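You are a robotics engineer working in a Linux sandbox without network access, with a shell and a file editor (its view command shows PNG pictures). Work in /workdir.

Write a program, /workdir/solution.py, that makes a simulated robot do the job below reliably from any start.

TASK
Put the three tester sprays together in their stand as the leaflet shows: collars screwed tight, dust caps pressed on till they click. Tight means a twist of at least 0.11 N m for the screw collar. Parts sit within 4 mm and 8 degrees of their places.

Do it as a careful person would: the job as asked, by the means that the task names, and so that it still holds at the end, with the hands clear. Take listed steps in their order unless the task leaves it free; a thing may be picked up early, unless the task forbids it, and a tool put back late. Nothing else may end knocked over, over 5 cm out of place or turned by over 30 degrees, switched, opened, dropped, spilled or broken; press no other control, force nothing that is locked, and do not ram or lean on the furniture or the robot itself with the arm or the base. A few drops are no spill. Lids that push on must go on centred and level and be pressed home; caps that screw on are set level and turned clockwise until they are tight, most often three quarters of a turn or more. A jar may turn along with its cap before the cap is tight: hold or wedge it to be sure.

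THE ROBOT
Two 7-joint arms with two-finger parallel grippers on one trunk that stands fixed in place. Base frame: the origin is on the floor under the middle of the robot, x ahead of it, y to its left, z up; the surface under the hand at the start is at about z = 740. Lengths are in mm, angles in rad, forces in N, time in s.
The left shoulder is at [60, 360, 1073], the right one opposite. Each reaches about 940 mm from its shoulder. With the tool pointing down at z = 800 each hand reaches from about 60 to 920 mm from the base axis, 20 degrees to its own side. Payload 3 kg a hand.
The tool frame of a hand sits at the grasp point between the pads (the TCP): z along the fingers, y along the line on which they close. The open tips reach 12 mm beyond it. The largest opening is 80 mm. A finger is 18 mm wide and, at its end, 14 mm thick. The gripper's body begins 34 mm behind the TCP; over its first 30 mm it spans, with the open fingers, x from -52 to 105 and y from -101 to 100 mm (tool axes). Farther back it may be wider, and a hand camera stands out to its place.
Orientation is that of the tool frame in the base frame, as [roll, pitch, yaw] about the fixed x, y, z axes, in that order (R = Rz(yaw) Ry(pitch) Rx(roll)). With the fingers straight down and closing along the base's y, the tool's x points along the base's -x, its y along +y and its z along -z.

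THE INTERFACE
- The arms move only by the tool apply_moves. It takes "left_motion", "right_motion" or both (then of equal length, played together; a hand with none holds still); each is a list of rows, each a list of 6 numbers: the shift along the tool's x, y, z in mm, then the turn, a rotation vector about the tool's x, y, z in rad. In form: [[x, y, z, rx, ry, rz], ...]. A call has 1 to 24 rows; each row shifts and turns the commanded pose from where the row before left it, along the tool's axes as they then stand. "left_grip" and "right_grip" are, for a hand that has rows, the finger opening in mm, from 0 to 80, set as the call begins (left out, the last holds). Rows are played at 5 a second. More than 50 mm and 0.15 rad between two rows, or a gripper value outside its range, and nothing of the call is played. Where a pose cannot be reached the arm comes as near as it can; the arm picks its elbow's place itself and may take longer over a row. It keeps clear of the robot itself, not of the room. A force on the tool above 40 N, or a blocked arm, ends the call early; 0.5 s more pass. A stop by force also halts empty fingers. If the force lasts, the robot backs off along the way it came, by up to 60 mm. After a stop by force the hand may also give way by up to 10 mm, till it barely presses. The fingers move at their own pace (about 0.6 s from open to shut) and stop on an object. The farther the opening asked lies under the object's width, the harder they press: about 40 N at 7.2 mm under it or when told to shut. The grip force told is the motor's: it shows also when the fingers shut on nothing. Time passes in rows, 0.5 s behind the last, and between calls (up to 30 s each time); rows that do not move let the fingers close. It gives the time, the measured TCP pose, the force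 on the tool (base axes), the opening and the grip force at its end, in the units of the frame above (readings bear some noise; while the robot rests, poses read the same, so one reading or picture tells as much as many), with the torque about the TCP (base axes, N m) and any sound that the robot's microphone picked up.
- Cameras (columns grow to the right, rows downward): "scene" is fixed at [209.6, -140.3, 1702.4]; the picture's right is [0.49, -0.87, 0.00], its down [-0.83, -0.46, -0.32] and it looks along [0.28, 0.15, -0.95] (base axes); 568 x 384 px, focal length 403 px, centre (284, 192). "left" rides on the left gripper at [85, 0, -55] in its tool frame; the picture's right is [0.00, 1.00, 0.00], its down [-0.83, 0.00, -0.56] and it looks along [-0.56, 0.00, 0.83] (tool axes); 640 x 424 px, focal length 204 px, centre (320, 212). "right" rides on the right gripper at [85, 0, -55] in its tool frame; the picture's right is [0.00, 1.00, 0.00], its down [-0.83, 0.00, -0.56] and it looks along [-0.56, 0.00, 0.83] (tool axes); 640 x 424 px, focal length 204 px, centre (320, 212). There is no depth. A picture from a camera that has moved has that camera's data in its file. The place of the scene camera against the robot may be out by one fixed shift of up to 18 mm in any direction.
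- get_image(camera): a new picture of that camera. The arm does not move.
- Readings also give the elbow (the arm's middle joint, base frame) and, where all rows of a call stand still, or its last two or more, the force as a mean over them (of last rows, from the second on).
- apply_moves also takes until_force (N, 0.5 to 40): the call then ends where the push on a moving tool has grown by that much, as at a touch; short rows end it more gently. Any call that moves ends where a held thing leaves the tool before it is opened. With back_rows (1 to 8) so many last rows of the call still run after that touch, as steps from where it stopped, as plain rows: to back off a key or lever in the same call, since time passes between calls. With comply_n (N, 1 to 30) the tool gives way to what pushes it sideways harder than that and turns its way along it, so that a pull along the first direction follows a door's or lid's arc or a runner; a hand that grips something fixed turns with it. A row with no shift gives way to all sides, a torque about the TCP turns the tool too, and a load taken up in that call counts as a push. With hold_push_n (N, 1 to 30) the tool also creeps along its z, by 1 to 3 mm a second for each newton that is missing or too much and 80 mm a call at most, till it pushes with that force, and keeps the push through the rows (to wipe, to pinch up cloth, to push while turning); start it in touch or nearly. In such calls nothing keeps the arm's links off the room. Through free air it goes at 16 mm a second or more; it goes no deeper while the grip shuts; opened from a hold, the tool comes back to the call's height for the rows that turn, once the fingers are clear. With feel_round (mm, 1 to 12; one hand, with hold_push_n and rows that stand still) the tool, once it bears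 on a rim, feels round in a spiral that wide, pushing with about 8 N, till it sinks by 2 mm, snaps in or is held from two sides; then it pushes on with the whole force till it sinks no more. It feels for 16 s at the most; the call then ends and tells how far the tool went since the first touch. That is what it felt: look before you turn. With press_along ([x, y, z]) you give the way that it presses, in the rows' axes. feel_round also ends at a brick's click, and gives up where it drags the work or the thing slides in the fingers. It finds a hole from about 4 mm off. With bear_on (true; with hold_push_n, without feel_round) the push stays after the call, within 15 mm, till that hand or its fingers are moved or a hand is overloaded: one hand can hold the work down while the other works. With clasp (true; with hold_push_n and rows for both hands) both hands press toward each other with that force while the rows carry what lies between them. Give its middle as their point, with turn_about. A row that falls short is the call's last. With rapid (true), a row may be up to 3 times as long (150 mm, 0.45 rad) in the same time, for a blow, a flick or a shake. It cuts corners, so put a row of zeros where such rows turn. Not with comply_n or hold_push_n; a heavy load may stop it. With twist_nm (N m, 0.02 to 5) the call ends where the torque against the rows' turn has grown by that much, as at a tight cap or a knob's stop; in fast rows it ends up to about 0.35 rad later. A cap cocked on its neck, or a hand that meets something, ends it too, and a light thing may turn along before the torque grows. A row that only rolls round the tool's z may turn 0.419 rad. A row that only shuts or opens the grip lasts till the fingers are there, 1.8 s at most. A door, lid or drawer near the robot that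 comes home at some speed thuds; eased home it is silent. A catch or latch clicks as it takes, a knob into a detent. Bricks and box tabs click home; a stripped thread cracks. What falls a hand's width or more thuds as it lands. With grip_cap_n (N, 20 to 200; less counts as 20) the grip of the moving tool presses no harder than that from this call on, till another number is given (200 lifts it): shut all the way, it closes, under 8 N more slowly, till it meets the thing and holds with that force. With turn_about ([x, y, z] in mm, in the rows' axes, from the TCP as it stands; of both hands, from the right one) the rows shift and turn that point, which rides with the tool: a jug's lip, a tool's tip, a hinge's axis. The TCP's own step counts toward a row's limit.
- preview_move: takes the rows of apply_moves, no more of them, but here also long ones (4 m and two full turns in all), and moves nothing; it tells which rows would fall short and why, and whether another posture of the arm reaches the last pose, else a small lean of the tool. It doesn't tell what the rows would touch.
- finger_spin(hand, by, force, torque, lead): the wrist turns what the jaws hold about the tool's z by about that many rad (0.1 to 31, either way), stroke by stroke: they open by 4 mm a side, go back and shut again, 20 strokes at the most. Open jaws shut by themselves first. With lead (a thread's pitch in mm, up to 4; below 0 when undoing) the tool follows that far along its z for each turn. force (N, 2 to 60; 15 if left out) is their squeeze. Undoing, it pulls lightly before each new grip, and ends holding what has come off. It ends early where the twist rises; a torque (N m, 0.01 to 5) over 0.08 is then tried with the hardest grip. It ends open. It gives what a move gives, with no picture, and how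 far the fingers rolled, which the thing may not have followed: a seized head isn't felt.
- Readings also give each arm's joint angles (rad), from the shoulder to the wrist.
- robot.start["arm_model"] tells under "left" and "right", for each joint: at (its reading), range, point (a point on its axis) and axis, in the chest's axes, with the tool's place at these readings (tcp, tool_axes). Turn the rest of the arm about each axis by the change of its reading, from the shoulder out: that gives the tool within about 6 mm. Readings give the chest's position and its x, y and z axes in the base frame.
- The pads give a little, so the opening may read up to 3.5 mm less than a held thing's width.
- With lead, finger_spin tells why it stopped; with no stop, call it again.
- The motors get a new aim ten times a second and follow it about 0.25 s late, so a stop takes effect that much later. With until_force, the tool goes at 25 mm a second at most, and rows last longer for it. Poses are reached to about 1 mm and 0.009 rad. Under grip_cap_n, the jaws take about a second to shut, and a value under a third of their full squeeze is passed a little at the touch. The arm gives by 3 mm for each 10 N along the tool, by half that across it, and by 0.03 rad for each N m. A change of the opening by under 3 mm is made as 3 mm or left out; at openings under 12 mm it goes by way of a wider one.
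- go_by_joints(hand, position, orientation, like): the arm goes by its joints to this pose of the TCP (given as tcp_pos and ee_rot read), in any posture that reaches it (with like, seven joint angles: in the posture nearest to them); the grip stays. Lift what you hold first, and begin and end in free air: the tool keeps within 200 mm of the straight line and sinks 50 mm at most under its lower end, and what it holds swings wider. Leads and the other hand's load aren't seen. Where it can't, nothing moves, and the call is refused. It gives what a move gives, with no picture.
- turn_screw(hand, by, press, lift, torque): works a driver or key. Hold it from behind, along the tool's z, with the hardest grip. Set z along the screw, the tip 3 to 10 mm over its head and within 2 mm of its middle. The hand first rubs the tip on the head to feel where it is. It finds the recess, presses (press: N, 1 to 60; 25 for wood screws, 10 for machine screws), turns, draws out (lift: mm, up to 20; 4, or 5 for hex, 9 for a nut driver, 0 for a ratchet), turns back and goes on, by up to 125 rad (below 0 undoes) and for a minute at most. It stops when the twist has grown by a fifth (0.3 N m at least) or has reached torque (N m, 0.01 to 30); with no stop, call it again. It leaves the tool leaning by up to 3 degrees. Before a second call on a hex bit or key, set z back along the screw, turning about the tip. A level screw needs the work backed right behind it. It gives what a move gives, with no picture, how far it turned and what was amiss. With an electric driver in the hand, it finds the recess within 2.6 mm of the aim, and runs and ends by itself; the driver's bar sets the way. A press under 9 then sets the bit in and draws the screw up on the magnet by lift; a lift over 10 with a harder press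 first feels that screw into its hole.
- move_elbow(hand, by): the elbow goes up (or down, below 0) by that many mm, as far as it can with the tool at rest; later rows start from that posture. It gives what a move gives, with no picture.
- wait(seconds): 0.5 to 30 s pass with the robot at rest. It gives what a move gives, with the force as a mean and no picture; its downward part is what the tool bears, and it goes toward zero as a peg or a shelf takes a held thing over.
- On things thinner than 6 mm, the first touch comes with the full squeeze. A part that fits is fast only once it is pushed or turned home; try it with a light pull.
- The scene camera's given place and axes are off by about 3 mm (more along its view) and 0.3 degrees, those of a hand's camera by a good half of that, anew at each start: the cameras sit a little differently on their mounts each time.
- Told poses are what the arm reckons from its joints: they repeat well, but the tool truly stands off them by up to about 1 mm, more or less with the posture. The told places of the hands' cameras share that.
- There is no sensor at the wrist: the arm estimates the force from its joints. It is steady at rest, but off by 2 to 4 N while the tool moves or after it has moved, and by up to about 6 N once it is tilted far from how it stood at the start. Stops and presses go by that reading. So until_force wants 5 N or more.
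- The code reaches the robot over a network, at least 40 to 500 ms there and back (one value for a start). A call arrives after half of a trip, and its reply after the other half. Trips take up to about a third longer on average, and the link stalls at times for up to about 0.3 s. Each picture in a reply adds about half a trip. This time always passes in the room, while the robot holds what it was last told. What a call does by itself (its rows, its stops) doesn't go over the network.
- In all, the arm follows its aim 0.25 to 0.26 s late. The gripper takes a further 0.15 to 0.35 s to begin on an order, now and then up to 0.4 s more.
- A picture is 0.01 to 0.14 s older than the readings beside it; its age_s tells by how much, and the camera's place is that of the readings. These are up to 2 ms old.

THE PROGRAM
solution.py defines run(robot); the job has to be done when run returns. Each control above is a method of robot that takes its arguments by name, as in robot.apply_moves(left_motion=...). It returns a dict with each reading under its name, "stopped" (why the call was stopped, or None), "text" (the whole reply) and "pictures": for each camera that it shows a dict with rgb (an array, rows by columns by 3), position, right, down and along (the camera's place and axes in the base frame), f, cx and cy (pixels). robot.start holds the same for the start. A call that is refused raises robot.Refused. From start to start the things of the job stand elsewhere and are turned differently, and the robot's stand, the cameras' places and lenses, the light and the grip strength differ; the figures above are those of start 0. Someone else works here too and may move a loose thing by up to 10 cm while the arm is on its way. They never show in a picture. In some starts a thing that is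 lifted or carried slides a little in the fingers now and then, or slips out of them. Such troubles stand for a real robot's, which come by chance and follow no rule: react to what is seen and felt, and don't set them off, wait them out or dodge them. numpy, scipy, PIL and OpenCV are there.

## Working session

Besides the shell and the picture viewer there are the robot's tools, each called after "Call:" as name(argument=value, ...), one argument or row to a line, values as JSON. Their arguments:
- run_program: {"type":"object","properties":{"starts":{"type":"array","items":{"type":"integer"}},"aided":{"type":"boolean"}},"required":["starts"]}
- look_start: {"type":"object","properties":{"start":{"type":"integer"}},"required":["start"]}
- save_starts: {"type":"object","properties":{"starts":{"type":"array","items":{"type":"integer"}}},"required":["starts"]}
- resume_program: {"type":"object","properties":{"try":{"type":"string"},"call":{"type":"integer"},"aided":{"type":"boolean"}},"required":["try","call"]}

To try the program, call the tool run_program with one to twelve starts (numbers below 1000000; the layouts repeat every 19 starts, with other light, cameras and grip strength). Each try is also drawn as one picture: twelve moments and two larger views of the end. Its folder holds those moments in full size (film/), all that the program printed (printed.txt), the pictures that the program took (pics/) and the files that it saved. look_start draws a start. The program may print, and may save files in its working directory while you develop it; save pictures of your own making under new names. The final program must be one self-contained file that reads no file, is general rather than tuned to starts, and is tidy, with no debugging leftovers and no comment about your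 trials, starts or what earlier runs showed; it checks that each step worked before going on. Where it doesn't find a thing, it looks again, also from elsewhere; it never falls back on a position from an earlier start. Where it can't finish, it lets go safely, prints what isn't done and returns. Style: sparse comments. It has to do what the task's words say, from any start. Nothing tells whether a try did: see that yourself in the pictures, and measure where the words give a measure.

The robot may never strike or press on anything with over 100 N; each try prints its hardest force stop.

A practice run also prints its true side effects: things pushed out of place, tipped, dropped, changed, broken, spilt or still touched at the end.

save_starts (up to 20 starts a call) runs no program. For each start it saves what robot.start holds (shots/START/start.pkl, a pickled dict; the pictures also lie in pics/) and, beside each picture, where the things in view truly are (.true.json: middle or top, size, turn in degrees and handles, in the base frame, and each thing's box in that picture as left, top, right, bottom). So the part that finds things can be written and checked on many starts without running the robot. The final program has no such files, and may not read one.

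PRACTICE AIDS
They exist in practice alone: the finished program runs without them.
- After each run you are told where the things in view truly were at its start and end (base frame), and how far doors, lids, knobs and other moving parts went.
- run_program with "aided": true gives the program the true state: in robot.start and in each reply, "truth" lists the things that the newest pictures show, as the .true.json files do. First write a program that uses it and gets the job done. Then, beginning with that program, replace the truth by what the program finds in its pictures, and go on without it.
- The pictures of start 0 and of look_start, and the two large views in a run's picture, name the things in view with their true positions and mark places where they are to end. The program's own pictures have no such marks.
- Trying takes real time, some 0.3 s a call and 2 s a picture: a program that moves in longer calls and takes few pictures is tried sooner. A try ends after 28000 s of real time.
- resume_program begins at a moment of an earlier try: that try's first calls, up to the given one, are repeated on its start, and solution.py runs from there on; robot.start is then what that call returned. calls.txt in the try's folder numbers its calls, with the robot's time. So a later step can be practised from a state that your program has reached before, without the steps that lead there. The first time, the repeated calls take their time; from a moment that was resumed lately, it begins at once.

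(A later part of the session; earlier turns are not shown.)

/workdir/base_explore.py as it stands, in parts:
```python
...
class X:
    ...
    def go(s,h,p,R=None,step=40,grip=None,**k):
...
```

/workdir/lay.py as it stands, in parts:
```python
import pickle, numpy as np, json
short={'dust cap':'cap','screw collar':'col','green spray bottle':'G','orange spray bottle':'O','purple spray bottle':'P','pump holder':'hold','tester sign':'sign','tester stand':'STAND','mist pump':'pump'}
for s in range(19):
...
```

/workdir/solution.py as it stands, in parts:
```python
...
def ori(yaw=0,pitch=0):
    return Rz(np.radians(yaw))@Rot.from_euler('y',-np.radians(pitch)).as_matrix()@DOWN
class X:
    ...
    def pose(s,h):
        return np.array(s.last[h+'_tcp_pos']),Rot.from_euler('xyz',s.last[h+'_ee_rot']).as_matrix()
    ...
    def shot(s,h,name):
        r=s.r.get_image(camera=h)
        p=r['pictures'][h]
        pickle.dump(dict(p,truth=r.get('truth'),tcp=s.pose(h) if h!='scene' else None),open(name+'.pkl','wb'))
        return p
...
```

```bash
cd /workdir; sed -e 's/tcp_pos: //; s/ee_rot: //; s/contact_force: [^|]*|//; s/screw //g; s/spray bottle//g' runs/008_start0/printed.txt | cut -c1-330
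```

```text
[('tester stand', [631.0, 16.0, 758.0], 87.0, 0, [740.0, 776.0]), ('purple ', [614.0, -61.0, 809.0], 88.0, 0, [750.0, 868.0]), ('mist pump', [615.0, -59.0, 829.0], -94.0, 0, [760.0, 898.0]), ('collar', [615.0, -62.0, 897.0], -51.0, 1, [885.0, 909.0])]
right go [613.3 -59.5 903. ] -> [613.5, -60.4, 902.3] [3.138, 0.0, 3.091] F [2.2, 0.6, 0.2] open 30.7 None [] 1.07
right go [613.3 -59.5 888. ] -> [613.1, -59.9, 888.0] [3.138, 0.0, 3.091] F [1.9, 0.8, 1.8] open 30.7 None [] 1.57
 time: 105.6 | [613.1, -59.9, 888.0] | [3.138, 0.0, 3.091] |  moment: [-0.06, 0.18, 0.05] | opening: 30.7 | finger_force: 39.6
[('tester stand', [631.0, 16.0, 758.0], 87.0, 0, [740.0, 776.0]), ('mist pump', [614.0, -60.0, 829.0], -95.0, 0, [760.0, 898.0]), ('collar', [613.0, -60.0, 886.0], -51.0, 0, [874.0, 898.0])]
right go [613.5 -61.5 888. ] -> [613.5, -61.7, 888.0] [3.138, 0.0, 3.091] F [1.0, 0.7, 1.8] open 30.7 None [] 1.01
right go [613.5 -61.5 865. ] -> [613.6, -61.3, 877.1] [3.138, 0.001, 3.091] F [0.2, 0.2, 1.5] open 30.7 stopped in row 6 (right hand): the force on the tool changed by as much as was asked; the commanded pose now lies on the row's line, as far along as the tool got [] 2.19
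 time: 109.0 | [613.6, -61.3, 877.1] | [3.138, 0.001, 3.091] |  moment: [-0.12, -0.1, 0.1] | opening: 30.7 | finger_force: 40.0 | stopped in row 6 (right hand): the force on the tool changed by as much as was asked; the commanded pose now lies on the row's line, as far along as the tool got
[('tester stand', [631.0, 16.0, 758.0], 87.0, 0, [740.0, 776.0]), ('purple ', [614.0, -61.0, 809.0], 88.0, 0, [750.0, 868.0]), ('mist pump', [614.0, -61.0, 829.0], -97.0, 0, [760.0, 898.0]), ('collar', [614.0, -62.0, 875.0], -51.0, 0, [863.0, 887.0])]
grip time: 111.1 | [613.7, -61.4, 877.1] | [3.138, 0.0, 3.091] |  mean force: [0.0, 0.09, 1.53] | moment: [-0.1, -0.05, 0.11] | opening: 44.7 | finger_force: 0.1
right go [613.6 -61.3 877.1] -> [613.7, -61.9, 877.3] [3.139, -0.004, -0.405] F [1.8, 1.1, -0.2] open 44.7 None [] 2.37
[('tester stand', [631.0, 16.0, 758.0], 87.0, 0, [740.0, 776.0]), ('collar', [614.0, -61.0, 875.0], -51.0, 0, [863.0, 887.0])]
grip time: 117.6 | [613.8, -61.9, 877.4] | [3.14, -0.003, -0.407] |  mean force: [1.91, 0.95, -0.15] | moment: [-0.15, 0.15, -0.01] | opening: 30.5 | finger_force: 39.9
[('tester stand', [631.0, 16.0, 758.0], 87.0, 0, [740.0, 776.0]), ('collar', [613.0, -62.0, 875.0], -51.0, 0, [863.0, 887.0])]
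turn time: 120.2 | [614.0, -61.8, 877.2] | [3.14, 0.0, -0.796] |  mean force: [2.12, 1.8, 2.06] | moment: [-0.24, 0.08, 0.01] | opening: 30.5 | finger_force: 40.2
turn time: 121.9 | [613.8, -61.9, 876.9] | [3.14, 0.002, -1.183] |  mean force: [-1.08, 1.0, 4.94] | moment: [-0.19, -0.27, -0.12] | opening: 30.5 | finger_force: 39.6
turn time: 124.0 | [613.6, -61.7, 876.7] | [3.138, 0.0, -1.576] |  mean force: [1.47, 1.87, 2.69] | moment: [-0.14, 0.05, -0.01] | opening: 30.5 | finger_force: 40.2
[('tester stand', [631.0, 16.0, 758.0], 87.0, 0, [740.0, 776.0]), ('purple ', [614.0, -61.0, 809.0], 81.0, 0, [750.0, 868.0]), ('collar', [614.0, -61.0, 874.0], -118.0, 0, [862.0, 887.0])]
turn time: 126.2 | [613.4, -61.7, 876.5] | [3.136, -0.002, -1.966] |  mean force: [0.0, 1.29, 3.76] | moment: [0.01, -0.07, -0.02] | opening: 30.5 | finger_force: 40.3
turn time: 128.0 | [613.1, -61.2, 876.3] | [3.14, -0.002, -2.355] |  mean force: [0.55, 2.01, 2.89] | moment: [-0.15, 0.18, -0.01] | opening: 30.5 | finger_force: 39.8
turn time: 129.7 | [613.1, -60.9, 876.3] | [3.141, 0.0, -2.747] |  mean force: [0.67, 0.4, 3.97] | moment: [0.1, 0.11, 0.04] | opening: 30.5 | finger_force: 40.2
[('tester stand', [631.0, 16.0, 758.0], 87.0, 0, [740.0, 776.0]), ('purple ', [614.0, -61.0, 809.0], 81.0, 0, [750.0, 868.0]), ('collar', [614.0, -61.0, 874.0], 175.0, 0, [862.0, 886.0])]
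turn time: 131.8 | [613.6, -60.9, 876.1] | [3.14, -0.004, -3.133] |  mean force: [1.89, 0.94, 3.14] | moment: [-0.02, -0.03, -0.04] | opening: 30.4 | finger_force: 39.9
turn time: 134.4 | [613.6, -61.1, 875.9] | [3.14, 0.0, 2.756] |  mean force: [-0.01, 2.27, 2.71] | moment: [-0.06, 0.04, 0.06] | opening: 30.4 | finger_force: 39.8
turn time: 136.1 | [613.6, -61.2, 875.5] | [-3.142, 0.003, 2.363] |  mean force: [1.37, 2.55, 3.67] | moment: [0.01, -0.02, 0.12] | opening: 30.4 | finger_force: 39.4
[('tester stand', [631.0, 16.0, 758.0], 87.0, 0, [740.0, 776.0]), ('purple ', [614.0, -62.0, 809.0], 82.0, 0, [750.0, 868.0]), ('collar', [614.0, -62.0, 873.0], 108.0, 0, [861.0, 885.0])]
turn time: 138.3 | [613.4, -61.5, 875.4] | [3.138, 0.002, 1.976] |  mean force: [0.93, 2.52, 4.59] | moment: [-0.08, -0.22, 0.04] | opening: 30.4 | finger_force: 40.2
turn time: 140.0 | [613.4, -61.3, 875.1] | [3.138, 0.002, 1.585] |  mean force: [3.77, 3.0, 4.26] | moment: [-0.29, 0.04, 0.06] | opening: 30.4 | finger_force: 39.7
[('tester stand', [631.0, 16.0, 758.0], 87.0, 0, [740.0, 776.0]), ('purple ', [614.0, -62.0, 809.0], 82.0, 0, [750.0, 868.0]), ('collar', [614.0, -62.0, 873.0], 63.0, 0, [861.0, 885.0])]
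grip time: 141.8 | [613.0, -62.1, 873.5] | [-3.136, 0.007, 1.585] |  mean force: [2.18, 1.49, 2.43] | moment: [-0.19, 0.14, 0.04] | opening: 45.4 | finger_force: 0.0
grip time: 146.6 | [613.3, -61.5, 874.0] | [3.138, 0.0, -0.405] |  mean force: [1.4, 1.24, 1.68] | moment: [-0.23, 0.01, -0.04] | opening: 30.8 | finger_force: 40.0
turn time: 148.7 | [613.4, -61.5, 873.9] | [3.138, 0.003, -0.794] |  mean force: [-0.55, 0.75, 0.47] | moment: [-0.09, -0.07, 0.04] | opening: 30.8 | finger_force: 40.4
turn time: 150.4 | [613.7, -61.7, 873.8] | [3.136, 0.003, -1.183] |  mean force: [-0.94, 2.32, 1.5] | moment: [-0.05, 0.03, -0.13] | opening: 30.8 | finger_force: 39.9
turn time: 152.6 | [613.4, -61.6, 873.6] | [3.136, -0.002, -1.578] |  mean force: [0.95, 1.96, 3.0] | moment: [-0.16, 0.05, -0.11] | opening: 30.8 | finger_force: 39.8
[('tester stand', [631.0, 16.0, 758.0], 87.0, 0, [740.0, 776.0]), ('purple ', [614.0, -62.0, 809.0], 81.0, 0, [750.0, 868.0]), ('collar', [614.0, -62.0, 873.0], -5.0, 1, [860.0, 885.0])]
turn time: 155.1 | [613.6, -61.2, 873.3] | [3.134, -0.005, -1.964] |  mean force: [-0.2, 2.2, 5.64] | moment: [-0.25, -0.09, -0.04] | opening: 30.8 | finger_force: 39.7
turn time: 156.9 | [613.7, -61.4, 873.0] | [3.138, -0.003, -2.356] |  mean force: [1.69, 2.18, 2.11] | moment: [-0.02, 0.14, 0.05] | opening: 30.8 | finger_force: 40.2
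turn time: 158.6 | [613.6, -61.5, 872.8] | [3.138, -0.002, -2.745] |  mean force: [0.03, 2.28, 4.65] | moment: [-0.16, 0.09, 0.01] | opening: 30.8 | finger_force: 40.6
[('tester stand', [631.0, 16.0, 758.0], 87.0, 0, [740.0, 776.0]), ('purple ', [614.0, -62.0, 809.0], 82.0, 0, [750.0, 868.0]), ('collar', [613.0, -62.0, 872.0], -71.0, 0, [860.0, 884.0])]
turn time: 160.8 | [613.6, -61.0, 872.6] | [3.142, -0.002, -3.14] |  mean force: [1.23, 2.35, 4.09] | moment: [0.0, -0.13, 0.06] | opening: 30.8 | finger_force: 39.8
turn time: 162.5 | [613.3, -61.2, 872.6] | [3.138, 0.0, 2.756] |  mean force: [2.08, 2.34, 3.35] | moment: [-0.08, -0.04, 0.02] | opening: 30.8 | finger_force: 40.3
turn time: 164.7 | [613.7, -61.7, 872.4] | [3.138, 0.0, 2.365] |  mean force: [2.5, 4.38, 2.18] | moment: [-0.36, -0.02, 0.05] | opening: 30.7 | finger_force: 40.3
[('tester stand', [631.0, 16.0, 758.0], 87.0, 0, [740.0, 776.0]), ('purple ', [614.0, -62.0, 809.0], 82.0, 0, [750.0, 868.0]), ('collar', [614.0, -62.0, 871.0], -139.0, 0, [859.0, 883.0])]
turn time: 166.8 | [613.5, -62.1, 871.9] | [3.138, -0.003, 1.977] |  mean force: [2.4, 2.34, 3.55] | moment: [-0.06, -0.17, 0.04] | opening: 30.7 | finger_force: 39.7
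turn time: 168.5 | [613.2, -62.0, 871.7] | [3.138, 0.0, 1.585] |  mean force: [0.79, 1.67, 3.44] | moment: [-0.09, -0.23, -0.07] | opening: 30.7 | finger_force: 40.2
[('tester stand', [631.0, 16.0, 758.0], 87.0, 0, [740.0, 776.0]), ('purple ', [614.0, -62.0, 809.0], 82.0, 0, [750.0, 868.0]), ('collar', [614.0, -62.0, 871.0], 177.0, 0, [859.0, 883.0])]
grip time: 170.3 | [613.3, -62.0, 870.9] | [-3.136, 0.005, 1.584] |  mean force: [1.0, 1.22, 1.25] | moment: [-0.24, -0.02, -0.07] | opening: 44.7 | finger_force: 0.1
grip time: 175.1 | [613.4, -61.4, 870.4] | [3.136, -0.002, -0.407] |  mean force: [0.29, 1.41, 0.16] | moment: [-0.22, -0.02, -0.02] | opening: 30.9 | finger_force: 40.0
grip time: 176.8 | [613.4, -61.4, 870.4] | [3.136, -0.002, -0.407] |  mean force: [0.31, 1.43, 0.12] | moment: [-0.2, -0.04, -0.03] | opening: 44.9 | finger_force: 0.0
[('tester stand', [631.0, 16.0, 758.0], 87.0, 0, [740.0, 776.0]), ('purple ', [614.0, -61.0, 809.0], 82.0, 0, [750.0, 868.0]), ('mist pump', [614.0, -62.0, 829.0], -103.0, 0, [760.0, 898.0]), ('collar', [614.0, -61.0, 871.0], 177.0, 0, [859.0, 883.0])]
right go [613.4 -61.4 930. ] -> [613.5, -62.0, 929.7] [3.138, -0.002, -0.407] F [-0.1, 1.8, -0.1] open 44.9 None [] 0.72
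```

```bash
cd /workdir; tail -4 runs/008_start0/calls.txt; cat base_explore.py > ex2.py; cat >> ex2.py <<'E'
def tools(robot):
    x=X(robot)
    def rep(r,tag=''):
        x.last=r
        print(tag,r['right_tcp_pos'],r['right_ee_rot'],r.get('right_mean force',r['right_contact_force']),r['right_moment'],r['right_opening'],' | '.join(l for l in r['text'].split('\n') if not l.startswith(('time','left','chest','right','truth','stops so'))))
    def grip(g,h='right',**k):
        r=robot.apply_moves(**{h+'_motion':[[0]*6],h+'_grip':g},**k); rep(r,'grip')
    def truth(n):
        r=robot.get_image(camera='scene')
        print('   ',[ (t['name'][-6:],t['centre'],t.get('yaw'),t.get('tilt')) for t in r['truth'] if (any(k in t['name'] for k in n.split()) or 'stand' in t['name']) and t['centre'][0]>560 and t['centre'][1]<100])
    return x,rep,grip,truth
E
cp ex2.py solution.py; cat >> solution.py <<'E'
def run(robot):
    x,rep,grip,truth=tools(robot)
    x.go('right',[613.5,-61.5,872]); grip(0)
    for i in range(26):
        r=robot.apply_moves(right_motion=[[0,0,0.02,0,0,0.08]]*2+[[0]*6]*2)
        rep(r,'turn'); truth('collar purple')
E
```

```text
123 176.8 s apply_moves
124 177.1 s get_image
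125 178.3 s apply_moves
126 178.6 s get_image
```

Call:
resume_program(
  try="008_start0",
  call=124,
  aided=true,
)

```text
start 0: the program ran to its end; ended at 231 s after 54 calls; force stops 0; side effects: ts collar0 is still touched; picture: runs/009_start0/film.png
truly, at the start (base frame, mm): tester stand middle [631.0, 16.0, 758.0], turned 87.0 degrees; purple spray bottle middle [341.0, -138.0, 799.0], turned 78.0 degrees; mist pump middle [553.0, 233.0, 823.0], turned -91.0 degrees; green spray bottle middle [376.0, -37.0, 799.0], turned -89.0 degrees; mist pump middle [601.0, 232.0, 823.0], turned -91.0 degrees; orange spray bottle middle [466.0, -211.0, 799.0], turned 98.0 degrees; mist pump middle [649.0, 231.0, 823.0], turned -91.0 degrees; tester sign middle [446.0, 23.0, 767.0], turned -96.0 degrees; screw collar middle [373.0, 122.0, 752.0], turned -48.0 degrees; dust cap middle [506.0, -23.0, 756.0], turned 160.0 degrees; screw collar middle [364.0, 218.0, 752.0], turned 85.0 degrees; dust cap middle [531.0, -133.0, 756.0], turned 21.0 degrees; screw collar middle [471.0, -107.0, 752.0], turned -121.0 degrees; dust cap middle [510.0, 79.0, 756.0], turned 140.0 degrees; pump holder middle [601.0, 232.0, 801.0], turned -91.0 degrees; cistern blocks carton middle [549.0, 315.0, 749.0], turned -90.0 degrees
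truly, at the end (base frame, mm): tester stand middle [631.0, 16.0, 758.0], turned 87.0 degrees; purple spray bottle middle [614.0, -62.0, 811.0], turned 81.0 degrees; mist pump middle [614.0, -62.0, 831.0], turned -98.0 degrees; green spray bottle middle [376.0, -37.0, 799.0], turned -89.0 degrees; mist pump middle [601.0, 232.0, 823.0], turned -91.0 degrees; orange spray bottle middle [466.0, -211.0, 799.0], turned 98.0 degrees; mist pump middle [649.0, 231.0, 823.0], turned -91.0 degrees; tester sign middle [446.0, 23.0, 767.0], turned -96.0 degrees; screw collar middle [614.0, -62.0, 871.0], turned -42.0 degrees; dust cap middle [506.0, -23.0, 756.0], turned 160.0 degrees; screw collar middle [364.0, 218.0, 752.0], turned 85.0 degrees; dust cap middle [531.0, -133.0, 756.0], turned 21.0 degrees; screw collar middle [471.0, -107.0, 752.0], turned -121.0 degrees; dust cap middle [510.0, 79.0, 756.0], turned 140.0 degrees; sign holder middle [446.0, 23.0, 749.0], turned -6.0 degrees; tester spray leaflet middle [840.0, 43.0, 873.0], turned -84.0 degrees
6] [-0.66, 3.14, 0.12] [-0.25, -0.14, -0.01] 29.8 
    [(' stand', [631.0, 16.0, 758.0], 87.0, 0), ('bottle', [614.0, -62.0, 811.0], 82.0, 0), ('collar', [614.0, -61.0, 871.0], 50.0, 0)]
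turn [613.7, -61.1, 872.2] [-3.142, 0.002, -3.121] [-0.47, 0.16, -1.07] [0.13, -0.04, -0.03] 29.8 
    [(' stand', [631.0, 16.0, 758.0], 87.0, 0), ('bottle', [614.0, -61.0, 810.0], 82.0, 0), ('collar', [614.0, -61.0, 871.0], 41.0, 0)]
turn [613.5, -61.1, 872.1] [3.14, 0.002, 3.002] [0.97, 3.14, -0.05] [-0.26, -0.26, -0.02] 29.8 
    [(' stand', [631.0, 16.0, 758.0], 87.0, 0), ('bottle', [614.0, -61.0, 810.0], 82.0, 0), ('collar', [614.0, -61.0, 871.0], 32.0, 0)]
turn [614.0, -61.3, 871.9] [3.14, -0.003, 2.841] [1.75, 3.03, 1.1] [-0.09, -0.08, -0.11] 29.8 
    [(' stand', [631.0, 16.0, 758.0], 87.0, 0), ('bottle', [614.0, -62.0, 810.0], 82.0, 0), ('collar', [614.0, -62.0, 871.0], 22.0, 0)]
turn [613.7, -61.1, 871.9] [3.141, 0.0, 2.681] [2.39, 2.38, 1.09] [-0.18, -0.03, -0.02] 29.8 
    [(' stand', [631.0, 16.0, 758.0], 87.0, 0), ('bottle', [614.0, -61.0, 810.0], 82.0, 0), ('collar', [614.0, -61.0, 871.0], 13.0, 0)]
turn [613.9, -61.3, 872.5] [3.14, -0.002, 2.522] [1.76, 1.83, -0.9] [-0.03, -0.13, 0.03] 29.8 
    [(' stand', [631.0, 16.0, 758.0], 87.0, 0), ('bottle', [614.0, -62.0, 811.0], 82.0, 0), ('collar', [614.0, -61.0, 871.0], 4.0, 0)]
turn [613.9, -61.3, 872.1] [3.14, -0.002, 2.363] [-0.09, 1.85, 1.88] [-0.2, -0.28, 0.04] 29.8 
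    [(' stand', [631.0, 16.0, 758.0], 87.0, 0), ('bottle', [614.0, -61.0, 811.0], 81.0, 0), ('collar', [614.0, -61.0, 871.0], -5.0, 0)]
turn [614.1, -61.2, 872.0] [-3.14, -0.002, 2.203] [2.87, 2.58, 0.13] [-0.08, -0.14, 0.05] 29.8 
    [(' stand', [631.0, 16.0, 758.0], 87.0, 0), ('bottle', [614.0, -61.0, 811.0], 81.0, 0), ('collar', [614.0, -61.0, 871.0], -14.0, 0)]
turn [613.7, -61.5, 871.9] [3.138, -0.003, 2.042] [4.24, 2.37, 0.74] [-0.14, 0.17, 0.0] 29.8 
    [(' stand', [631.0, 16.0, 758.0], 87.0, 0), ('bottle', [614.0, -62.0, 811.0], 82.0, 0), ('collar', [614.0, -62.0, 871.0], -23.0, 0)]
turn [613.9, -61.7, 872.2] [-3.14, 0.0, 1.879] [2.56, 1.87, -0.01] [-0.07, -0.17, -0.04] 29.8 
    [(' stand', [631.0, 16.0, 758.0], 87.0, 0), ('bottle', [614.0, -62.0, 811.0], 82.0, 0), ('collar', [614.0, -62.0, 871.0], -33.0, 0)]
turn [614.0, -61.8, 872.0] [3.142, 0.0, 1.724] [1.47, 1.92, 0.23] [-0.32, 0.03, 0.0] 29.8 
    [(' stand', [631.0, 16.0, 758.0], 87.0, 0), ('bottle', [614.0, -62.0, 811.0], 81.0, 0), ('collar', [614.0, -62.0, 871.0], -42.0, 0)]
```

```bash
cd /workdir; cat runs/009_start0/printed.txt | tr -d "'" | paste - - | cut -c1-300
```

```text
right go [613.5 -61.5 872. ] -> [613.4, -62.0, 872.2] [3.136, 0.002, -0.41] F [0.9, -0.2, 0.5] open 44.9 None [] 0.59	grip [613.5, -62.0, 872.3] [3.136, 0.002, -0.41] [0.92, -0.12, 0.44] [0.0, -0.02, -0.03] 30.0 
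turn [613.5, -61.9, 872.2] [3.136, 0.002, -0.571] [1.27, 1.78, 0.51] [-0.2, 0.08, 0.08] 30.0 	    [( stand, [631.0, 16.0, 758.0], 87.0, 0), (bottle, [614.0, -62.0, 809.0], 81.0, 0), (collar, [614.0, -62.0, 871.0], -172.0, 0)]
turn [613.5, -61.7, 872.1] [3.135, 0.002, -0.723] [1.38, 1.34, 0.03] [-0.22, -0.04, 0.0] 30.0 	    [( stand, [631.0, 16.0, 758.0], 87.0, 0), (bottle, [614.0, -62.0, 809.0], 81.0, 0), (collar, [614.0, -62.0, 871.0], 179.0, 0)]
turn [613.8, -61.8, 872.0] [3.136, 0.005, -0.885] [0.11, -0.06, -0.27] [0.08, -0.23, -0.02] 29.9 	    [( stand, [631.0, 16.0, 758.0], 87.0, 0), (bottle, [614.0, -62.0, 809.0], 81.0, 0), (collar, [614.0, -62.0, 871.0], 169.0, 0)]
turn [613.9, -62.0, 871.9] [3.136, 0.002, -1.045] [-0.18, 2.33, 0.8] [-0.4, -0.05, 0.05] 29.9 	    [( stand, [631.0, 16.0, 758.0], 87.0, 0), (bottle, [614.0, -62.0, 809.0], 81.0, 0), (collar, [614.0, -62.0, 871.0], 160.0, 0)]
turn [613.5, -60.8, 871.7] [3.138, -0.005, -1.203] [1.15, -0.01, -0.32] [-0.25, 0.03, 0.04] 29.9 	    [( stand, [631.0, 16.0, 758.0], 87.0, 0), (bottle, [614.0, -61.0, 809.0], 82.0, 0), (collar, [614.0, -61.0, 871.0], 151.0, 0)]
turn [613.7, -61.1, 872.0] [3.136, -0.004, -1.365] [0.88, 0.73, -1.03] [-0.08, 0.11, -0.04] 29.9 	    [( stand, [631.0, 16.0, 758.0], 87.0, 0), (bottle, [614.0, -62.0, 809.0], 81.0, 0), (collar, [614.0, -62.0, 871.0], 142.0, 0)]
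turn [614.0, -61.5, 872.8] [3.137, -0.002, -1.525] [0.97, 1.66, -0.17] [-0.23, 0.07, 0.01] 29.9 	    [( stand, [631.0, 16.0, 758.0], 87.0, 0), (bottle, [614.0, -62.0, 810.0], 81.0, 0), (collar, [614.0, -62.0, 871.0], 133.0, 0)]
turn [614.0, -61.5, 872.3] [3.136, -0.001, -1.684] [3.03, 2.27, -0.94] [-0.35, 0.21, -0.02] 29.9 	    [( stand, [631.0, 16.0, 758.0], 87.0, 0), (bottle, [614.0, -62.0, 810.0], 81.0, 0), (collar, [614.0, -62.0, 871.0], 123.0, 0)]
turn [613.7, -61.2, 871.6] [3.136, -0.004, -1.845] [-0.3, 0.91, 0.93] [-0.16, -0.01, -0.01] 29.9 	    [( stand, [631.0, 16.0, 758.0], 87.0, 0), (bottle, [614.0, -62.0, 809.0], 81.0, 0), (collar, [614.0, -62.0, 871.0], 114.0, 0)]
turn [613.8, -61.2, 871.9] [3.136, -0.002, -2.005] [0.65, 1.12, -1.5] [-0.26, 0.01, -0.06] 29.9 	    [( stand, [631.0, 16.0, 758.0], 87.0, 0), (bottle, [614.0, -62.0, 810.0], 81.0, 0), (collar, [614.0, -62.0, 871.0], 105.0, 0)]
turn [613.7, -61.0, 872.4] [3.138, -0.004, -2.161] [0.66, 2.14, -0.99] [-0.08, 0.11, 0.0] 29.9 	    [( stand, [631.0, 16.0, 758.0], 87.0, 0), (bottle, [614.0, -62.0, 810.0], 82.0, 0), (collar, [614.0, -62.0, 871.0], 96.0, 0)]
turn [613.7, -61.0, 872.1] [3.14, -0.004, -2.321] [1.04, 0.43, 0.65] [-0.08, 0.01, 0.0] 29.9 	    [( stand, [631.0, 16.0, 758.0], 87.0, 0), (bottle, [614.0, -61.0, 810.0], 81.0, 0), (collar, [614.0, -61.0, 871.0], 87.0, 0)]
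turn [613.8, -61.0, 871.9] [3.138, -0.003, -2.487] [3.05, 3.0, 0.19] [-0.4, 0.27, 0.03] 29.9 	    [( stand, [631.0, 16.0, 758.0], 87.0, 0), (bottle, [614.0, -61.0, 810.0], 81.0, 0), (collar, [614.0, -61.0, 871.0], 77.0, 0)]
turn [613.4, -61.1, 872.4] [3.138, -0.002, -2.644] [0.1, 0.9, -0.05] [-0.13, -0.1, -0.05] 29.9 	    [( stand, [631.0, 16.0, 758.0], 87.0, 0), (bottle, [614.0, -61.0, 810.0], 82.0, 0), (collar, [613.0, -62.0, 871.0], 68.0, 0)]
turn [613.5, -61.2, 872.2] [3.138, -0.002, -2.805] [-0.73, 2.65, 0.23] [-0.2, -0.16, 0.05] 29.8 	    [( stand, [631.0, 16.0, 758.0], 87.0, 0), (bottle, [614.0, -62.0, 810.0], 82.0, 0), (collar, [614.0, -62.0, 871.0], 59.0, 0)]
turn [613.7, -61.2, 872.5] [3.14, 0.0, -2.966] [-0.66, 3.14, 0.12] [-0.25, -0.14, -0.01] 29.8 	    [( stand, [631.0, 16.0, 758.0], 87.0, 0), (bottle, [614.0, -62.0, 811.0], 82.0, 0), (collar, [614.0, -61.0, 871.0], 50.0, 0)]
turn [613.7, -61.1, 872.2] [-3.142, 0.002, -3.121] [-0.47, 0.16, -1.07] [0.13, -0.04, -0.03] 29.8 	    [( stand, [631.0, 16.0, 758.0], 87.0, 0), (bottle, [614.0, -61.0, 810.0], 82.0, 0), (collar, [614.0, -61.0, 871.0], 41.0, 0)]
turn [613.5, -61.1, 872.1] [3.14, 0.002, 3.002] [0.97, 3.14, -0.05] [-0.26, -0.26, -0.02] 29.8 	    [( stand, [631.0, 16.0, 758.0], 87.0, 0), (bottle, [614.0, -61.0, 810.0], 82.0, 0), (collar, [614.0, -61.0, 871.0], 32.0, 0)]
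turn [614.0, -61.3, 871.9] [3.14, -0.003, 2.841] [1.75, 3.03, 1.1] [-0.09, -0.08, -0.11] 29.8 	    [( stand, [631.0, 16.0, 758.0], 87.0, 0), (bottle, [614.0, -62.0, 810.0], 82.0, 0), (collar, [614.0, -62.0, 871.0], 22.0, 0)]
turn [613.7, -61.1, 871.9] [3.141, 0.0, 2.681] [2.39, 2.38, 1.09] [-0.18, -0.03, -0.02] 29.8 	    [( stand, [631.0, 16.0, 758.0], 87.0, 0), (bottle, [614.0, -61.0, 810.0], 82.0, 0), (collar, [614.0, -61.0, 871.0], 13.0, 0)]
turn [613.9, -61.3, 872.5] [3.14, -0.002, 2.522] [1.76, 1.83, -0.9] [-0.03, -0.13, 0.03] 29.8 	    [( stand, [631.0, 16.0, 758.0], 87.0, 0), (bottle, [614.0, -62.0, 811.0], 82.0, 0), (collar, [614.0, -61.0, 871.0], 4.0, 0)]
turn [613.9, -61.3, 872.1] [3.14, -0.002, 2.363] [-0.09, 1.85, 1.88] [-0.2, -0.28, 0.04] 29.8 	    [( stand, [631.0, 16.0, 758.0], 87.0, 0), (bottle, [614.0, -61.0, 811.0], 81.0, 0), (collar, [614.0, -61.0, 871.0], -5.0, 0)]
turn [614.1, -61.2, 872.0] [-3.14, -0.002, 2.203] [2.87, 2.58, 0.13] [-0.08, -0.14, 0.05] 29.8 	    [( stand, [631.0, 16.0, 758.0], 87.0, 0), (bottle, [614.0, -61.0, 811.0], 81.0, 0), (collar, [614.0, -61.0, 871.0], -14.0, 0)]
turn [613.7, -61.5, 871.9] [3.138, -0.003, 2.042] [4.24, 2.37, 0.74] [-0.14, 0.17, 0.0] 29.8 	    [( stand, [631.0, 16.0, 758.0], 87.0, 0), (bottle, [614.0, -62.0, 811.0], 82.0, 0), (collar, [614.0, -62.0, 871.0], -23.0, 0)]
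turn [613.9, -61.7, 872.2] [-3.14, 0.0, 1.879] [2.56, 1.87, -0.01] [-0.07, -0.17, -0.04] 29.8 	    [( stand, [631.0, 16.0, 758.0], 87.0, 0), (bottle, [614.0, -62.0, 811.0], 82.0, 0), (collar, [614.0, -62.0, 871.0], -33.0, 0)]
turn [614.0, -61.8, 872.0] [3.142, 0.0, 1.724] [1.47, 1.92, 0.23] [-0.32, 0.03, 0.0] 29.8 	    [( stand, [631.0, 16.0, 758.0], 87.0, 0), (bottle, [614.0, -62.0, 811.0], 81.0, 0), (collar, [614.0, -62.0, 871.0], -42.0, 0)]
```

```bash
cd /workdir; tail -1 runs/009_start0/calls.txt; cp ex2.py solution.py; cat >> solution.py <<'E'
def run(robot):
    x,rep,grip,truth=tools(robot)
    grip(45); x.cmd['right']=x.pose('right'); x.go('right',[613.8,-61.5,869],ori(30,0)); x.go('right',[613.8,-61.5,869],ori(157,0));truth('collar purple'); grip(0)
    for i in range(24):
        r=robot.apply_moves(right_motion=[[0,0,0.03,0,0,0.08]]*2+[[0]*6]*2)
        rep(r,'turn'); truth('collar purple')
E
```

```text
178 230.3 s get_image
```

Call:
resume_program(
  try="009_start0",
  call=178,
  aided=true,
)

```text
start 0: the program ran to its end; ended at 288 s after 53 calls; force stops 0; side effects: ts collar0 is still touched; picture: runs/010_start0/film.png
truly, at the start (base frame, mm): tester stand middle [631.0, 16.0, 758.0], turned 87.0 degrees; purple spray bottle middle [341.0, -138.0, 799.0], turned 78.0 degrees; mist pump middle [553.0, 233.0, 823.0], turned -91.0 degrees; green spray bottle middle [376.0, -37.0, 799.0], turned -89.0 degrees; mist pump middle [601.0, 232.0, 823.0], turned -91.0 degrees; orange spray bottle middle [466.0, -211.0, 799.0], turned 98.0 degrees; mist pump middle [649.0, 231.0, 823.0], turned -91.0 degrees; tester sign middle [446.0, 23.0, 767.0], turned -96.0 degrees; screw collar middle [373.0, 122.0, 752.0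], turned -48.0 degrees; dust cap middle [506.0, -23.0, 756.0], turned 160.0 degrees; screw collar middle [364.0, 218.0, 752.0], turned 85.0 degrees; dust cap middle [531.0, -133.0, 756.0], turned 21.0 degrees; screw collar middle [471.0, -107.0, 752.0], turned -121.0 degrees; dust cap middle [510.0, 79.0, 756.0], turned 140.0 degrees; pump holder middle [601.0, 232.0, 801.0], turned -91.0 degrees; cistern blocks carton middle [549.0, 315.0, 749.0], turned -90.0 degrees
truly, at the end (base frame, mm): tester stand middle [631.0, 16.0, 758.0], turned 87.0 degrees; purple spray bottle middle [614.0, -61.0, 809.0], turned 80.0 degrees; mist pump middle [614.0, -61.0, 829.0], turned -101.0 degrees; green spray bottle middle [376.0, -37.0, 799.0], turned -89.0 degrees; mist pump middle [601.0, 232.0, 823.0], turned -91.0 degrees; orange spray bottle middle [466.0, -211.0, 799.0], turned 98.0 degrees; mist pump middle [649.0, 231.0, 823.0], turned -91.0 degrees; tester sign middle [446.0, 23.0, 767.0], turned -96.0 degrees; screw collar middle [614.0, -62.0, 869.0], turned -76.0 degrees; dust cap middle [506.0, -23.0, 756.0], turned 160.0 degrees; screw collar middle [364.0, 218.0, 752.0], turned 85.0 degrees; dust cap middle [531.0, -133.0, 756.0], turned 21.0 degrees; screw collar middle [471.0, -107.0, 752.0], turned -121.0 degrees; dust cap middle [510.0, 79.0, 756.0], turned 140.0 degrees; sign holder middle [446.0, 23.0, 749.0], turned -6.0 degrees; tester spray leaflet middle [840.0, 43.0, 873.0], turned -84.0 degrees
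65, 1.97, 0.7] [-0.27, 0.1, 0.65] 29.9 
    [(' stand', [631.0, 16.0, 758.0], 87.0, 0), ('bottle', [614.0, -61.0, 809.0], 79.0, 0), ('collar', [614.0, -61.0, 869.0], -75.0, 0)]
turn [612.9, -61.3, 869.1] [-3.141, -0.003, -2.78] [1.51, 1.03, 1.4] [-0.16, 0.14, 0.52] 30.8 
    [(' stand', [631.0, 16.0, 758.0], 87.0, 0), ('bottle', [614.0, -61.0, 809.0], 80.0, 0), ('collar', [614.0, -61.0, 869.0], -75.0, 0)]
turn [612.8, -61.2, 869.1] [-3.14, -0.002, -2.941] [0.29, 2.09, -0.31] [-0.09, 0.03, 0.38] 30.8 
    [(' stand', [631.0, 16.0, 758.0], 87.0, 0), ('bottle', [614.0, -61.0, 809.0], 80.0, 0), ('collar', [614.0, -61.0, 869.0], -74.0, 0)]
turn [613.2, -61.6, 869.1] [-3.141, -0.002, -3.115] [0.41, 1.67, -0.4] [-0.16, 0.1, 0.07] 29.8 
    [(' stand', [631.0, 16.0, 758.0], 87.0, 0), ('bottle', [614.0, -62.0, 809.0], 81.0, 0), ('collar', [614.0, -62.0, 869.0], -73.0, 0)]
turn [613.3, -61.5, 869.1] [3.14, -0.002, 3.031] [2.09, 1.87, -0.27] [-0.21, 0.24, 0.77] 29.8 
    [(' stand', [631.0, 16.0, 758.0], 87.0, 0), ('bottle', [614.0, -62.0, 809.0], 79.0, 0), ('collar', [614.0, -62.0, 869.0], -76.0, 0)]
turn [613.4, -61.6, 869.1] [3.138, -0.004, 2.868] [0.69, 1.93, -0.23] [-0.12, -0.03, 0.58] 30.8 
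    [(' stand', [631.0, 16.0, 758.0], 87.0, 0), ('bottle', [614.0, -62.0, 809.0], 79.0, 0), ('collar', [614.0, -62.0, 869.0], -76.0, 0)]
turn [613.6, -61.6, 869.0] [-3.14, -0.004, 2.7] [1.57, 1.92, 0.79] [-0.25, 0.11, 0.27] 30.8 
    [(' stand', [631.0, 16.0, 758.0], 87.0, 0), ('bottle', [614.0, -62.0, 809.0], 80.0, 0), ('collar', [614.0, -62.0, 869.0], -75.0, 0)]
turn [613.6, -61.4, 869.0] [3.141, -0.003, 2.531] [2.9, 0.38, -1.18] [-0.19, 0.19, -0.02] 29.9 
    [(' stand', [631.0, 16.0, 758.0], 87.0, 0), ('bottle', [614.0, -61.0, 809.0], 81.0, 0), ('collar', [614.0, -61.0, 869.0], -74.0, 0)]
turn [613.4, -61.0, 869.0] [-3.14, 0.002, 2.389] [0.62, 3.28, 1.76] [-0.34, 0.18, 0.66] 29.8 
    [(' stand', [631.0, 16.0, 758.0], 87.0, 0), ('bottle', [614.0, -61.0, 809.0], 79.0, 0), ('collar', [614.0, -62.0, 869.0], -76.0, 0)]
turn [613.6, -61.2, 869.0] [-3.141, 0.0, 2.224] [-0.36, 2.04, -0.09] [-0.42, -0.16, 0.41] 30.8 
    [(' stand', [631.0, 16.0, 758.0], 87.0, 0), ('bottle', [614.0, -61.0, 809.0], 79.0, 0), ('collar', [614.0, -61.0, 869.0], -76.0, 0)]
turn [613.7, -61.4, 869.0] [-3.141, 0.0, 2.063] [-0.33, 0.98, 0.95] [-0.16, -0.04, 0.3] 30.9 
    [(' stand', [631.0, 16.0, 758.0], 87.0, 0), ('bottle', [614.0, -61.0, 809.0], 80.0, 0), ('collar', [614.0, -62.0, 869.0], -76.0, 0)]
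```

```bash
cd /workdir; cat runs/010_start0/printed.txt | tr -d "'" | tail -50 | paste - - | sed -e 's/( stand, \[631.0, 16.0, 758.0\], 87.0, 0)//' | cut -c1-220 | head -16
```

```text
    [, (bottle, [614.0, -61.0, 809.0], 82.0, 0), (collar, [614.0, -61.0, 869.0], -41.0, 0)]	grip [613.9, -61.5, 869.5] [3.133, 0.002, -0.395] [2.0, 0.9, 1.48] [-0.26, 0.14, -0.02] 31.0 
turn [613.7, -61.6, 869.5] [3.134, 0.0, -0.554] [0.86, 0.38, -0.68] [-0.25, -0.04, 0.16] 31.0 	    [, (bottle, [614.0, -62.0, 809.0], 81.0, 0), (collar, [614.0, -62.0, 869.0], -50.0, 0)]
turn [613.5, -61.2, 869.4] [3.138, 0.002, -0.709] [0.23, 2.0, 0.59] [-0.3, -0.15, 0.27] 30.9 	    [, (bottle, [614.0, -61.0, 809.0], 80.0, 0), (collar, [614.0, -62.0, 869.0], -57.0, 0)]
turn [613.9, -61.4, 869.4] [-3.142, 0.003, -0.867] [1.46, 1.43, 0.74] [-0.29, 0.2, 0.19] 30.4 	    [, (bottle, [614.0, -61.0, 809.0], 81.0, 0), (collar, [614.0, -62.0, 869.0], -57.0, 0)]
turn [613.7, -61.9, 869.4] [-3.138, -0.002, -1.023] [3.04, 2.78, 1.72] [-0.3, -0.2, 0.26] 29.7 	    [, (bottle, [614.0, -62.0, 809.0], 80.0, 0), (collar, [614.0, -62.0, 869.0], -59.0, 0)]
turn [613.9, -61.4, 869.3] [3.14, -0.002, -1.175] [1.23, 1.57, 1.54] [-0.16, -0.01, 0.63] 29.7 	    [, (bottle, [614.0, -61.0, 809.0], 79.0, 0), (collar, [614.0, -61.0, 869.0], -67.0, 0)]
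turn [613.4, -61.3, 869.4] [-3.14, 0.0, -1.335] [3.79, 2.61, -0.34] [-0.29, 0.06, 0.64] 30.0 	    [, (bottle, [614.0, -62.0, 809.0], 79.0, 0), (collar, [614.0, -62.0, 869.0], -73.0, 0)]
turn [613.8, -61.3, 869.3] [3.141, 0.0, -1.501] [0.99, 2.0, 1.41] [-0.36, 0.01, 0.34] 30.8 	    [, (bottle, [614.0, -62.0, 809.0], 80.0, 0), (collar, [614.0, -62.0, 869.0], -73.0, 0)]
turn [613.8, -61.2, 869.3] [-3.141, 0.0, -1.661] [0.44, 1.61, 2.02] [-0.27, -0.01, 0.26] 30.8 	    [, (bottle, [614.0, -62.0, 809.0], 80.0, 0), (collar, [614.0, -62.0, 869.0], -73.0, 0)]
turn [613.8, -61.4, 869.2] [3.14, 0.002, -1.834] [1.83, 0.75, 2.45] [-0.26, 0.1, 0.09] 29.8 	    [, (bottle, [614.0, -61.0, 809.0], 81.0, 0), (collar, [614.0, -61.0, 869.0], -71.0, 0)]
turn [613.2, -61.3, 869.2] [-3.142, 0.002, -1.978] [2.59, 1.39, 0.56] [-0.18, -0.02, 0.75] 30.0 	    [, (bottle, [614.0, -61.0, 809.0], 79.0, 0), (collar, [614.0, -61.0, 869.0], -74.0, 0)]
turn [613.5, -61.1, 869.1] [3.14, -0.001, -2.14] [1.43, 2.24, 0.72] [-0.43, -0.1, 0.54] 30.8 	    [, (bottle, [614.0, -61.0, 809.0], 80.0, 0), (collar, [614.0, -61.0, 869.0], -74.0, 0)]
turn [613.3, -61.4, 869.1] [3.14, -0.002, -2.302] [0.4, 3.22, 0.2] [-0.36, 0.06, 0.33] 30.8 	    [, (bottle, [614.0, -61.0, 809.0], 80.0, 0), (collar, [614.0, -61.0, 869.0], -73.0, 0)]
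turn [613.2, -61.4, 869.1] [3.14, -0.004, -2.473] [-0.26, 1.39, 0.64] [-0.21, -0.06, 0.1] 29.8 	    [, (bottle, [614.0, -61.0, 809.0], 81.0, 0), (collar, [614.0, -61.0, 869.0], -72.0, 0)]
turn [613.0, -61.1, 869.1] [3.14, -0.001, -2.613] [1.65, 1.97, 0.7] [-0.27, 0.1, 0.65] 29.9 	    [, (bottle, [614.0, -61.0, 809.0], 79.0, 0), (collar, [614.0, -61.0, 869.0], -75.0, 0)]
turn [612.9, -61.3, 869.1] [-3.141, -0.003, -2.78] [1.51, 1.03, 1.4] [-0.16, 0.14, 0.52] 30.8 	    [, (bottle, [614.0, -61.0, 809.0], 80.0, 0), (collar, [614.0, -61.0, 869.0], -75.0, 0)]
```

```bash
cd /workdir; tail -1 runs/010_start0/calls.txt; cp ex2.py solution.py; cat >> solution.py <<'E'
def run(robot):
    x,rep,grip,truth=tools(robot)
    grip(45); truth('collar purple'); grip(0); truth('collar purple')
    for i in range(3):
        r=robot.apply_moves(right_motion=[[0,0,0.0,0,0,-0.02]]*2+[[0]*6]*2)
        rep(r,'back'); truth('collar purple')
    grip(45); truth('collar purple')
    x.cmd['right']=x.pose('right'); x.go('right',[613.8,-61.5,925]); x.go('right',[613.8,-61.5,925],ori(0,0)); x.shot('right','c_done')
    pk=np.array([614,-61.5])
    x.go('right',[*pk,1000]); x.go('right',[510,79,1000],grip=50); x.go('right',[510,79,900],ori(0,0)); x.go('right',[510,79,800]); x.shot('right','d_pick');x.go('right',[510,79,764]); grip(0)
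    x.go('right',[510,79,1000])
    x.go('right',[*pk,1000],ori(0,0)); x.go('right',[*pk,935]); x.shot('right','d_hover')
    rep(x.go('right',[*pk,880],step=3,until_force=6)); x.shot('right','d_on'); truth('cap')
    for i in range(12):
        r=robot.apply_moves(right_motion=[[0,0,0.6,0,0,0]]*2+[[0]*6]*2)
        rep(r,'push'); truth('cap')
        if r['right_contact_force'][2]>30 or r['stopped']: break
    x.cmd['right']=x.pose('right')
    p=x.cmd['right'][0]
    x.go('right',p); grip(50); x.go('right',[*pk,935]); x.shot('right','d_done'); truth('cap')
E
```

```text
231 288.1 s get_image
```

Call:
resume_program(
  try="010_start0",
  call=231,
  aided=true,
)

```text
start 0: the program ran to its end; ended at 349 s after 58 calls; force stops 0; side effects: none; picture: runs/011_start0/film.png
truly, at the start (base frame, mm): tester stand middle [631.0, 16.0, 758.0], turned 87.0 degrees; purple spray bottle middle [341.0, -138.0, 799.0], turned 78.0 degrees; mist pump middle [553.0, 233.0, 823.0], turned -91.0 degrees; green spray bottle middle [376.0, -37.0, 799.0], turned -89.0 degrees; mist pump middle [601.0, 232.0, 823.0], turned -91.0 degrees; orange spray bottle middle [466.0, -211.0, 799.0], turned 98.0 degrees; mist pump middle [649.0, 231.0, 823.0], turned -91.0 degrees; tester sign middle [446.0, 23.0, 767.0], turned -96.0 degrees; screw collar middle [373.0, 122.0, 752.0], turned -48.0 degrees; dust cap middle [506.0, -23.0, 756.0], turned 160.0 degrees; screw collar middle [364.0, 218.0, 752.0], turned 85.0 degrees; dust cap middle [531.0, -133.0, 756.0], turned 21.0 degrees; screw collar middle [471.0, -107.0, 752.0], turned -121.0 degrees; dust cap middle [510.0, 79.0, 756.0], turned 140.0 degrees; pump holder middle [601.0, 232.0, 801.0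], turned -91.0 degrees; cistern blocks carton middle [549.0, 315.0, 749.0], turned -90.0 degrees
truly, at the end (base frame, mm): tester stand middle [631.0, 16.0, 758.0], turned 87.0 degrees; purple spray bottle middle [614.0, -61.0, 809.0], turned 88.0 degrees; green spray bottle middle [376.0, -37.0, 799.0], turned -89.0 degrees; mist pump middle [601.0, 232.0, 823.0], turned -91.0 degrees; orange spray bottle middle [466.0, -211.0, 799.0], turned 98.0 degrees; mist pump middle [649.0, 231.0, 823.0], turned -91.0 degrees; tester sign middle [446.0, 23.0, 767.0], turned -96.0 degrees; screw collar middle [614.0, -61.0, 869.0], turned -67.0 degrees; dust cap middle [506.0, -23.0, 756.0], turned 160.0 degrees; screw collar middle [364.0, 218.0, 752.0], turned 85.0 degrees; dust cap middle [531.0, -133.0, 756.0], turned 21.0 degrees; screw collar middle [471.0, -107.0, 752.0], turned -121.0 degrees; dust cap middle [614.0, -61.0, 890.0], turned 142.0 degrees; sign holder middle [446.0, 23.0, 749.0], turned -6.0 degrees; tester spray leaflet middle [840.0, 43.0, 873.0], turned -84.0 degrees; pump holder middle [601.0, 232.0, 801.0], turned -91.0 degrees
897.0], 140.0, 0)]
push [614.1, -60.9, 905.4] [3.141, -0.001, -3.14] [1.81, 0.81, 5.29] [-0.22, 0.26, 0.07] 26.3 
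    [(' stand', [631.0, 16.0, 758.0], 87.0, 0), ('st cap', [615.0, -61.0, 897.0], 140.0, 0)]
push [614.2, -60.8, 905.4] [3.141, -0.001, -3.14] [1.11, 0.34, 8.31] [-0.19, 0.26, 0.07] 26.3 
    [(' stand', [631.0, 16.0, 758.0], 87.0, 0), ('st cap', [615.0, -61.0, 897.0], 140.0, 0)]
push [614.2, -60.8, 905.3] [3.14, 0.0, -3.14] [1.28, 0.41, 10.1] [-0.18, 0.27, 0.07] 26.3 
    [(' stand', [631.0, 16.0, 758.0], 87.0, 0), ('st cap', [615.0, -61.0, 897.0], 140.0, 0)]
push [614.3, -60.8, 905.3] [3.14, 0.0, -3.14] [1.17, 0.33, 11.84] [-0.18, 0.28, 0.08] 26.3 
    [(' stand', [631.0, 16.0, 758.0], 87.0, 0), ('st cap', [615.0, -61.0, 897.0], 140.0, 0)]
push [614.7, -60.8, 905.0] [3.14, 0.0, -3.14] [0.82, 0.09, 13.52] [-0.17, 0.29, 0.08] 26.3 
    [(' stand', [631.0, 16.0, 758.0], 87.0, 0), ('st cap', [616.0, -61.0, 897.0], 140.0, 1)]
push [615.1, -60.6, 905.0] [3.138, 0.002, -3.14] [0.18, 0.33, 15.15] [-0.22, 0.29, 0.08] 26.3 
    [(' stand', [631.0, 16.0, 758.0], 87.0, 0), ('st cap', [616.0, -61.0, 897.0], 141.0, 1)]
push [615.0, -60.6, 904.8] [-3.141, 0.002, -3.14] [0.66, 1.17, 17.08] [-0.32, 0.36, 0.06] 26.3 
    [(' stand', [631.0, 16.0, 758.0], 87.0, 0), ('st cap', [616.0, -61.0, 897.0], 141.0, 2)]
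push [615.2, -60.5, 904.6] [3.14, 0.002, -3.14] [0.92, 1.46, 18.6] [-0.34, 0.34, 0.06] 26.2 
    [(' stand', [631.0, 16.0, 758.0], 87.0, 0), ('st cap', [616.0, -61.0, 896.0], 141.0, 3)]
push [615.8, -60.3, 904.1] [3.14, 0.002, -3.14] [0.95, 1.43, 19.91] [-0.35, 0.36, 0.06] 26.2 
    [(' stand', [631.0, 16.0, 758.0], 87.0, 0), ('st cap', [616.0, -61.0, 896.0], 141.0, 4)]
push [615.8, -60.3, 903.7] [3.139, 0.003, -3.14] [1.0, 2.31, 20.65] [-0.35, 0.25, 0.07] 26.2 
    [(' stand', [631.0, 16.0, 758.0], 87.0, 0), ('st cap', [616.0, -61.0, 896.0], 142.0, 5)]
push [617.0, -60.2, 903.7] [-3.14, 0.005, -3.14] [0.63, 1.33, 22.33] [-0.44, 0.28, 0.07] 26.2 
    [(' stand', [631.0, 16.0, 758.0], 87.0, 0), ('st cap', [617.0, -61.0, 896.0], 142.0, 6)]
right go [617.  -60.2 903.7] -> [617.1, -60.1, 903.5] [-3.14, 0.007, -3.14] F [1.7, 1.7, 22.1] open 26.2 None [] 1.4
grip [617.0, -60.2, 903.5] [-3.14, 0.005, -3.14] [-1.32, 2.41, 2.14] [-0.36, -0.14, 0.04] 50.2 
right go [614.  -61.5 935. ] -> [610.0, -62.7, 921.4] [-3.136, -0.003, -3.14] F [1.5, 2.6, -0.3] open 50.2 None [] 0.52
    [(' stand', [631.0, 16.0, 758.0], 87.0, 0), ('st cap', [614.0, -61.0, 890.0], 142.0, 0)]
```

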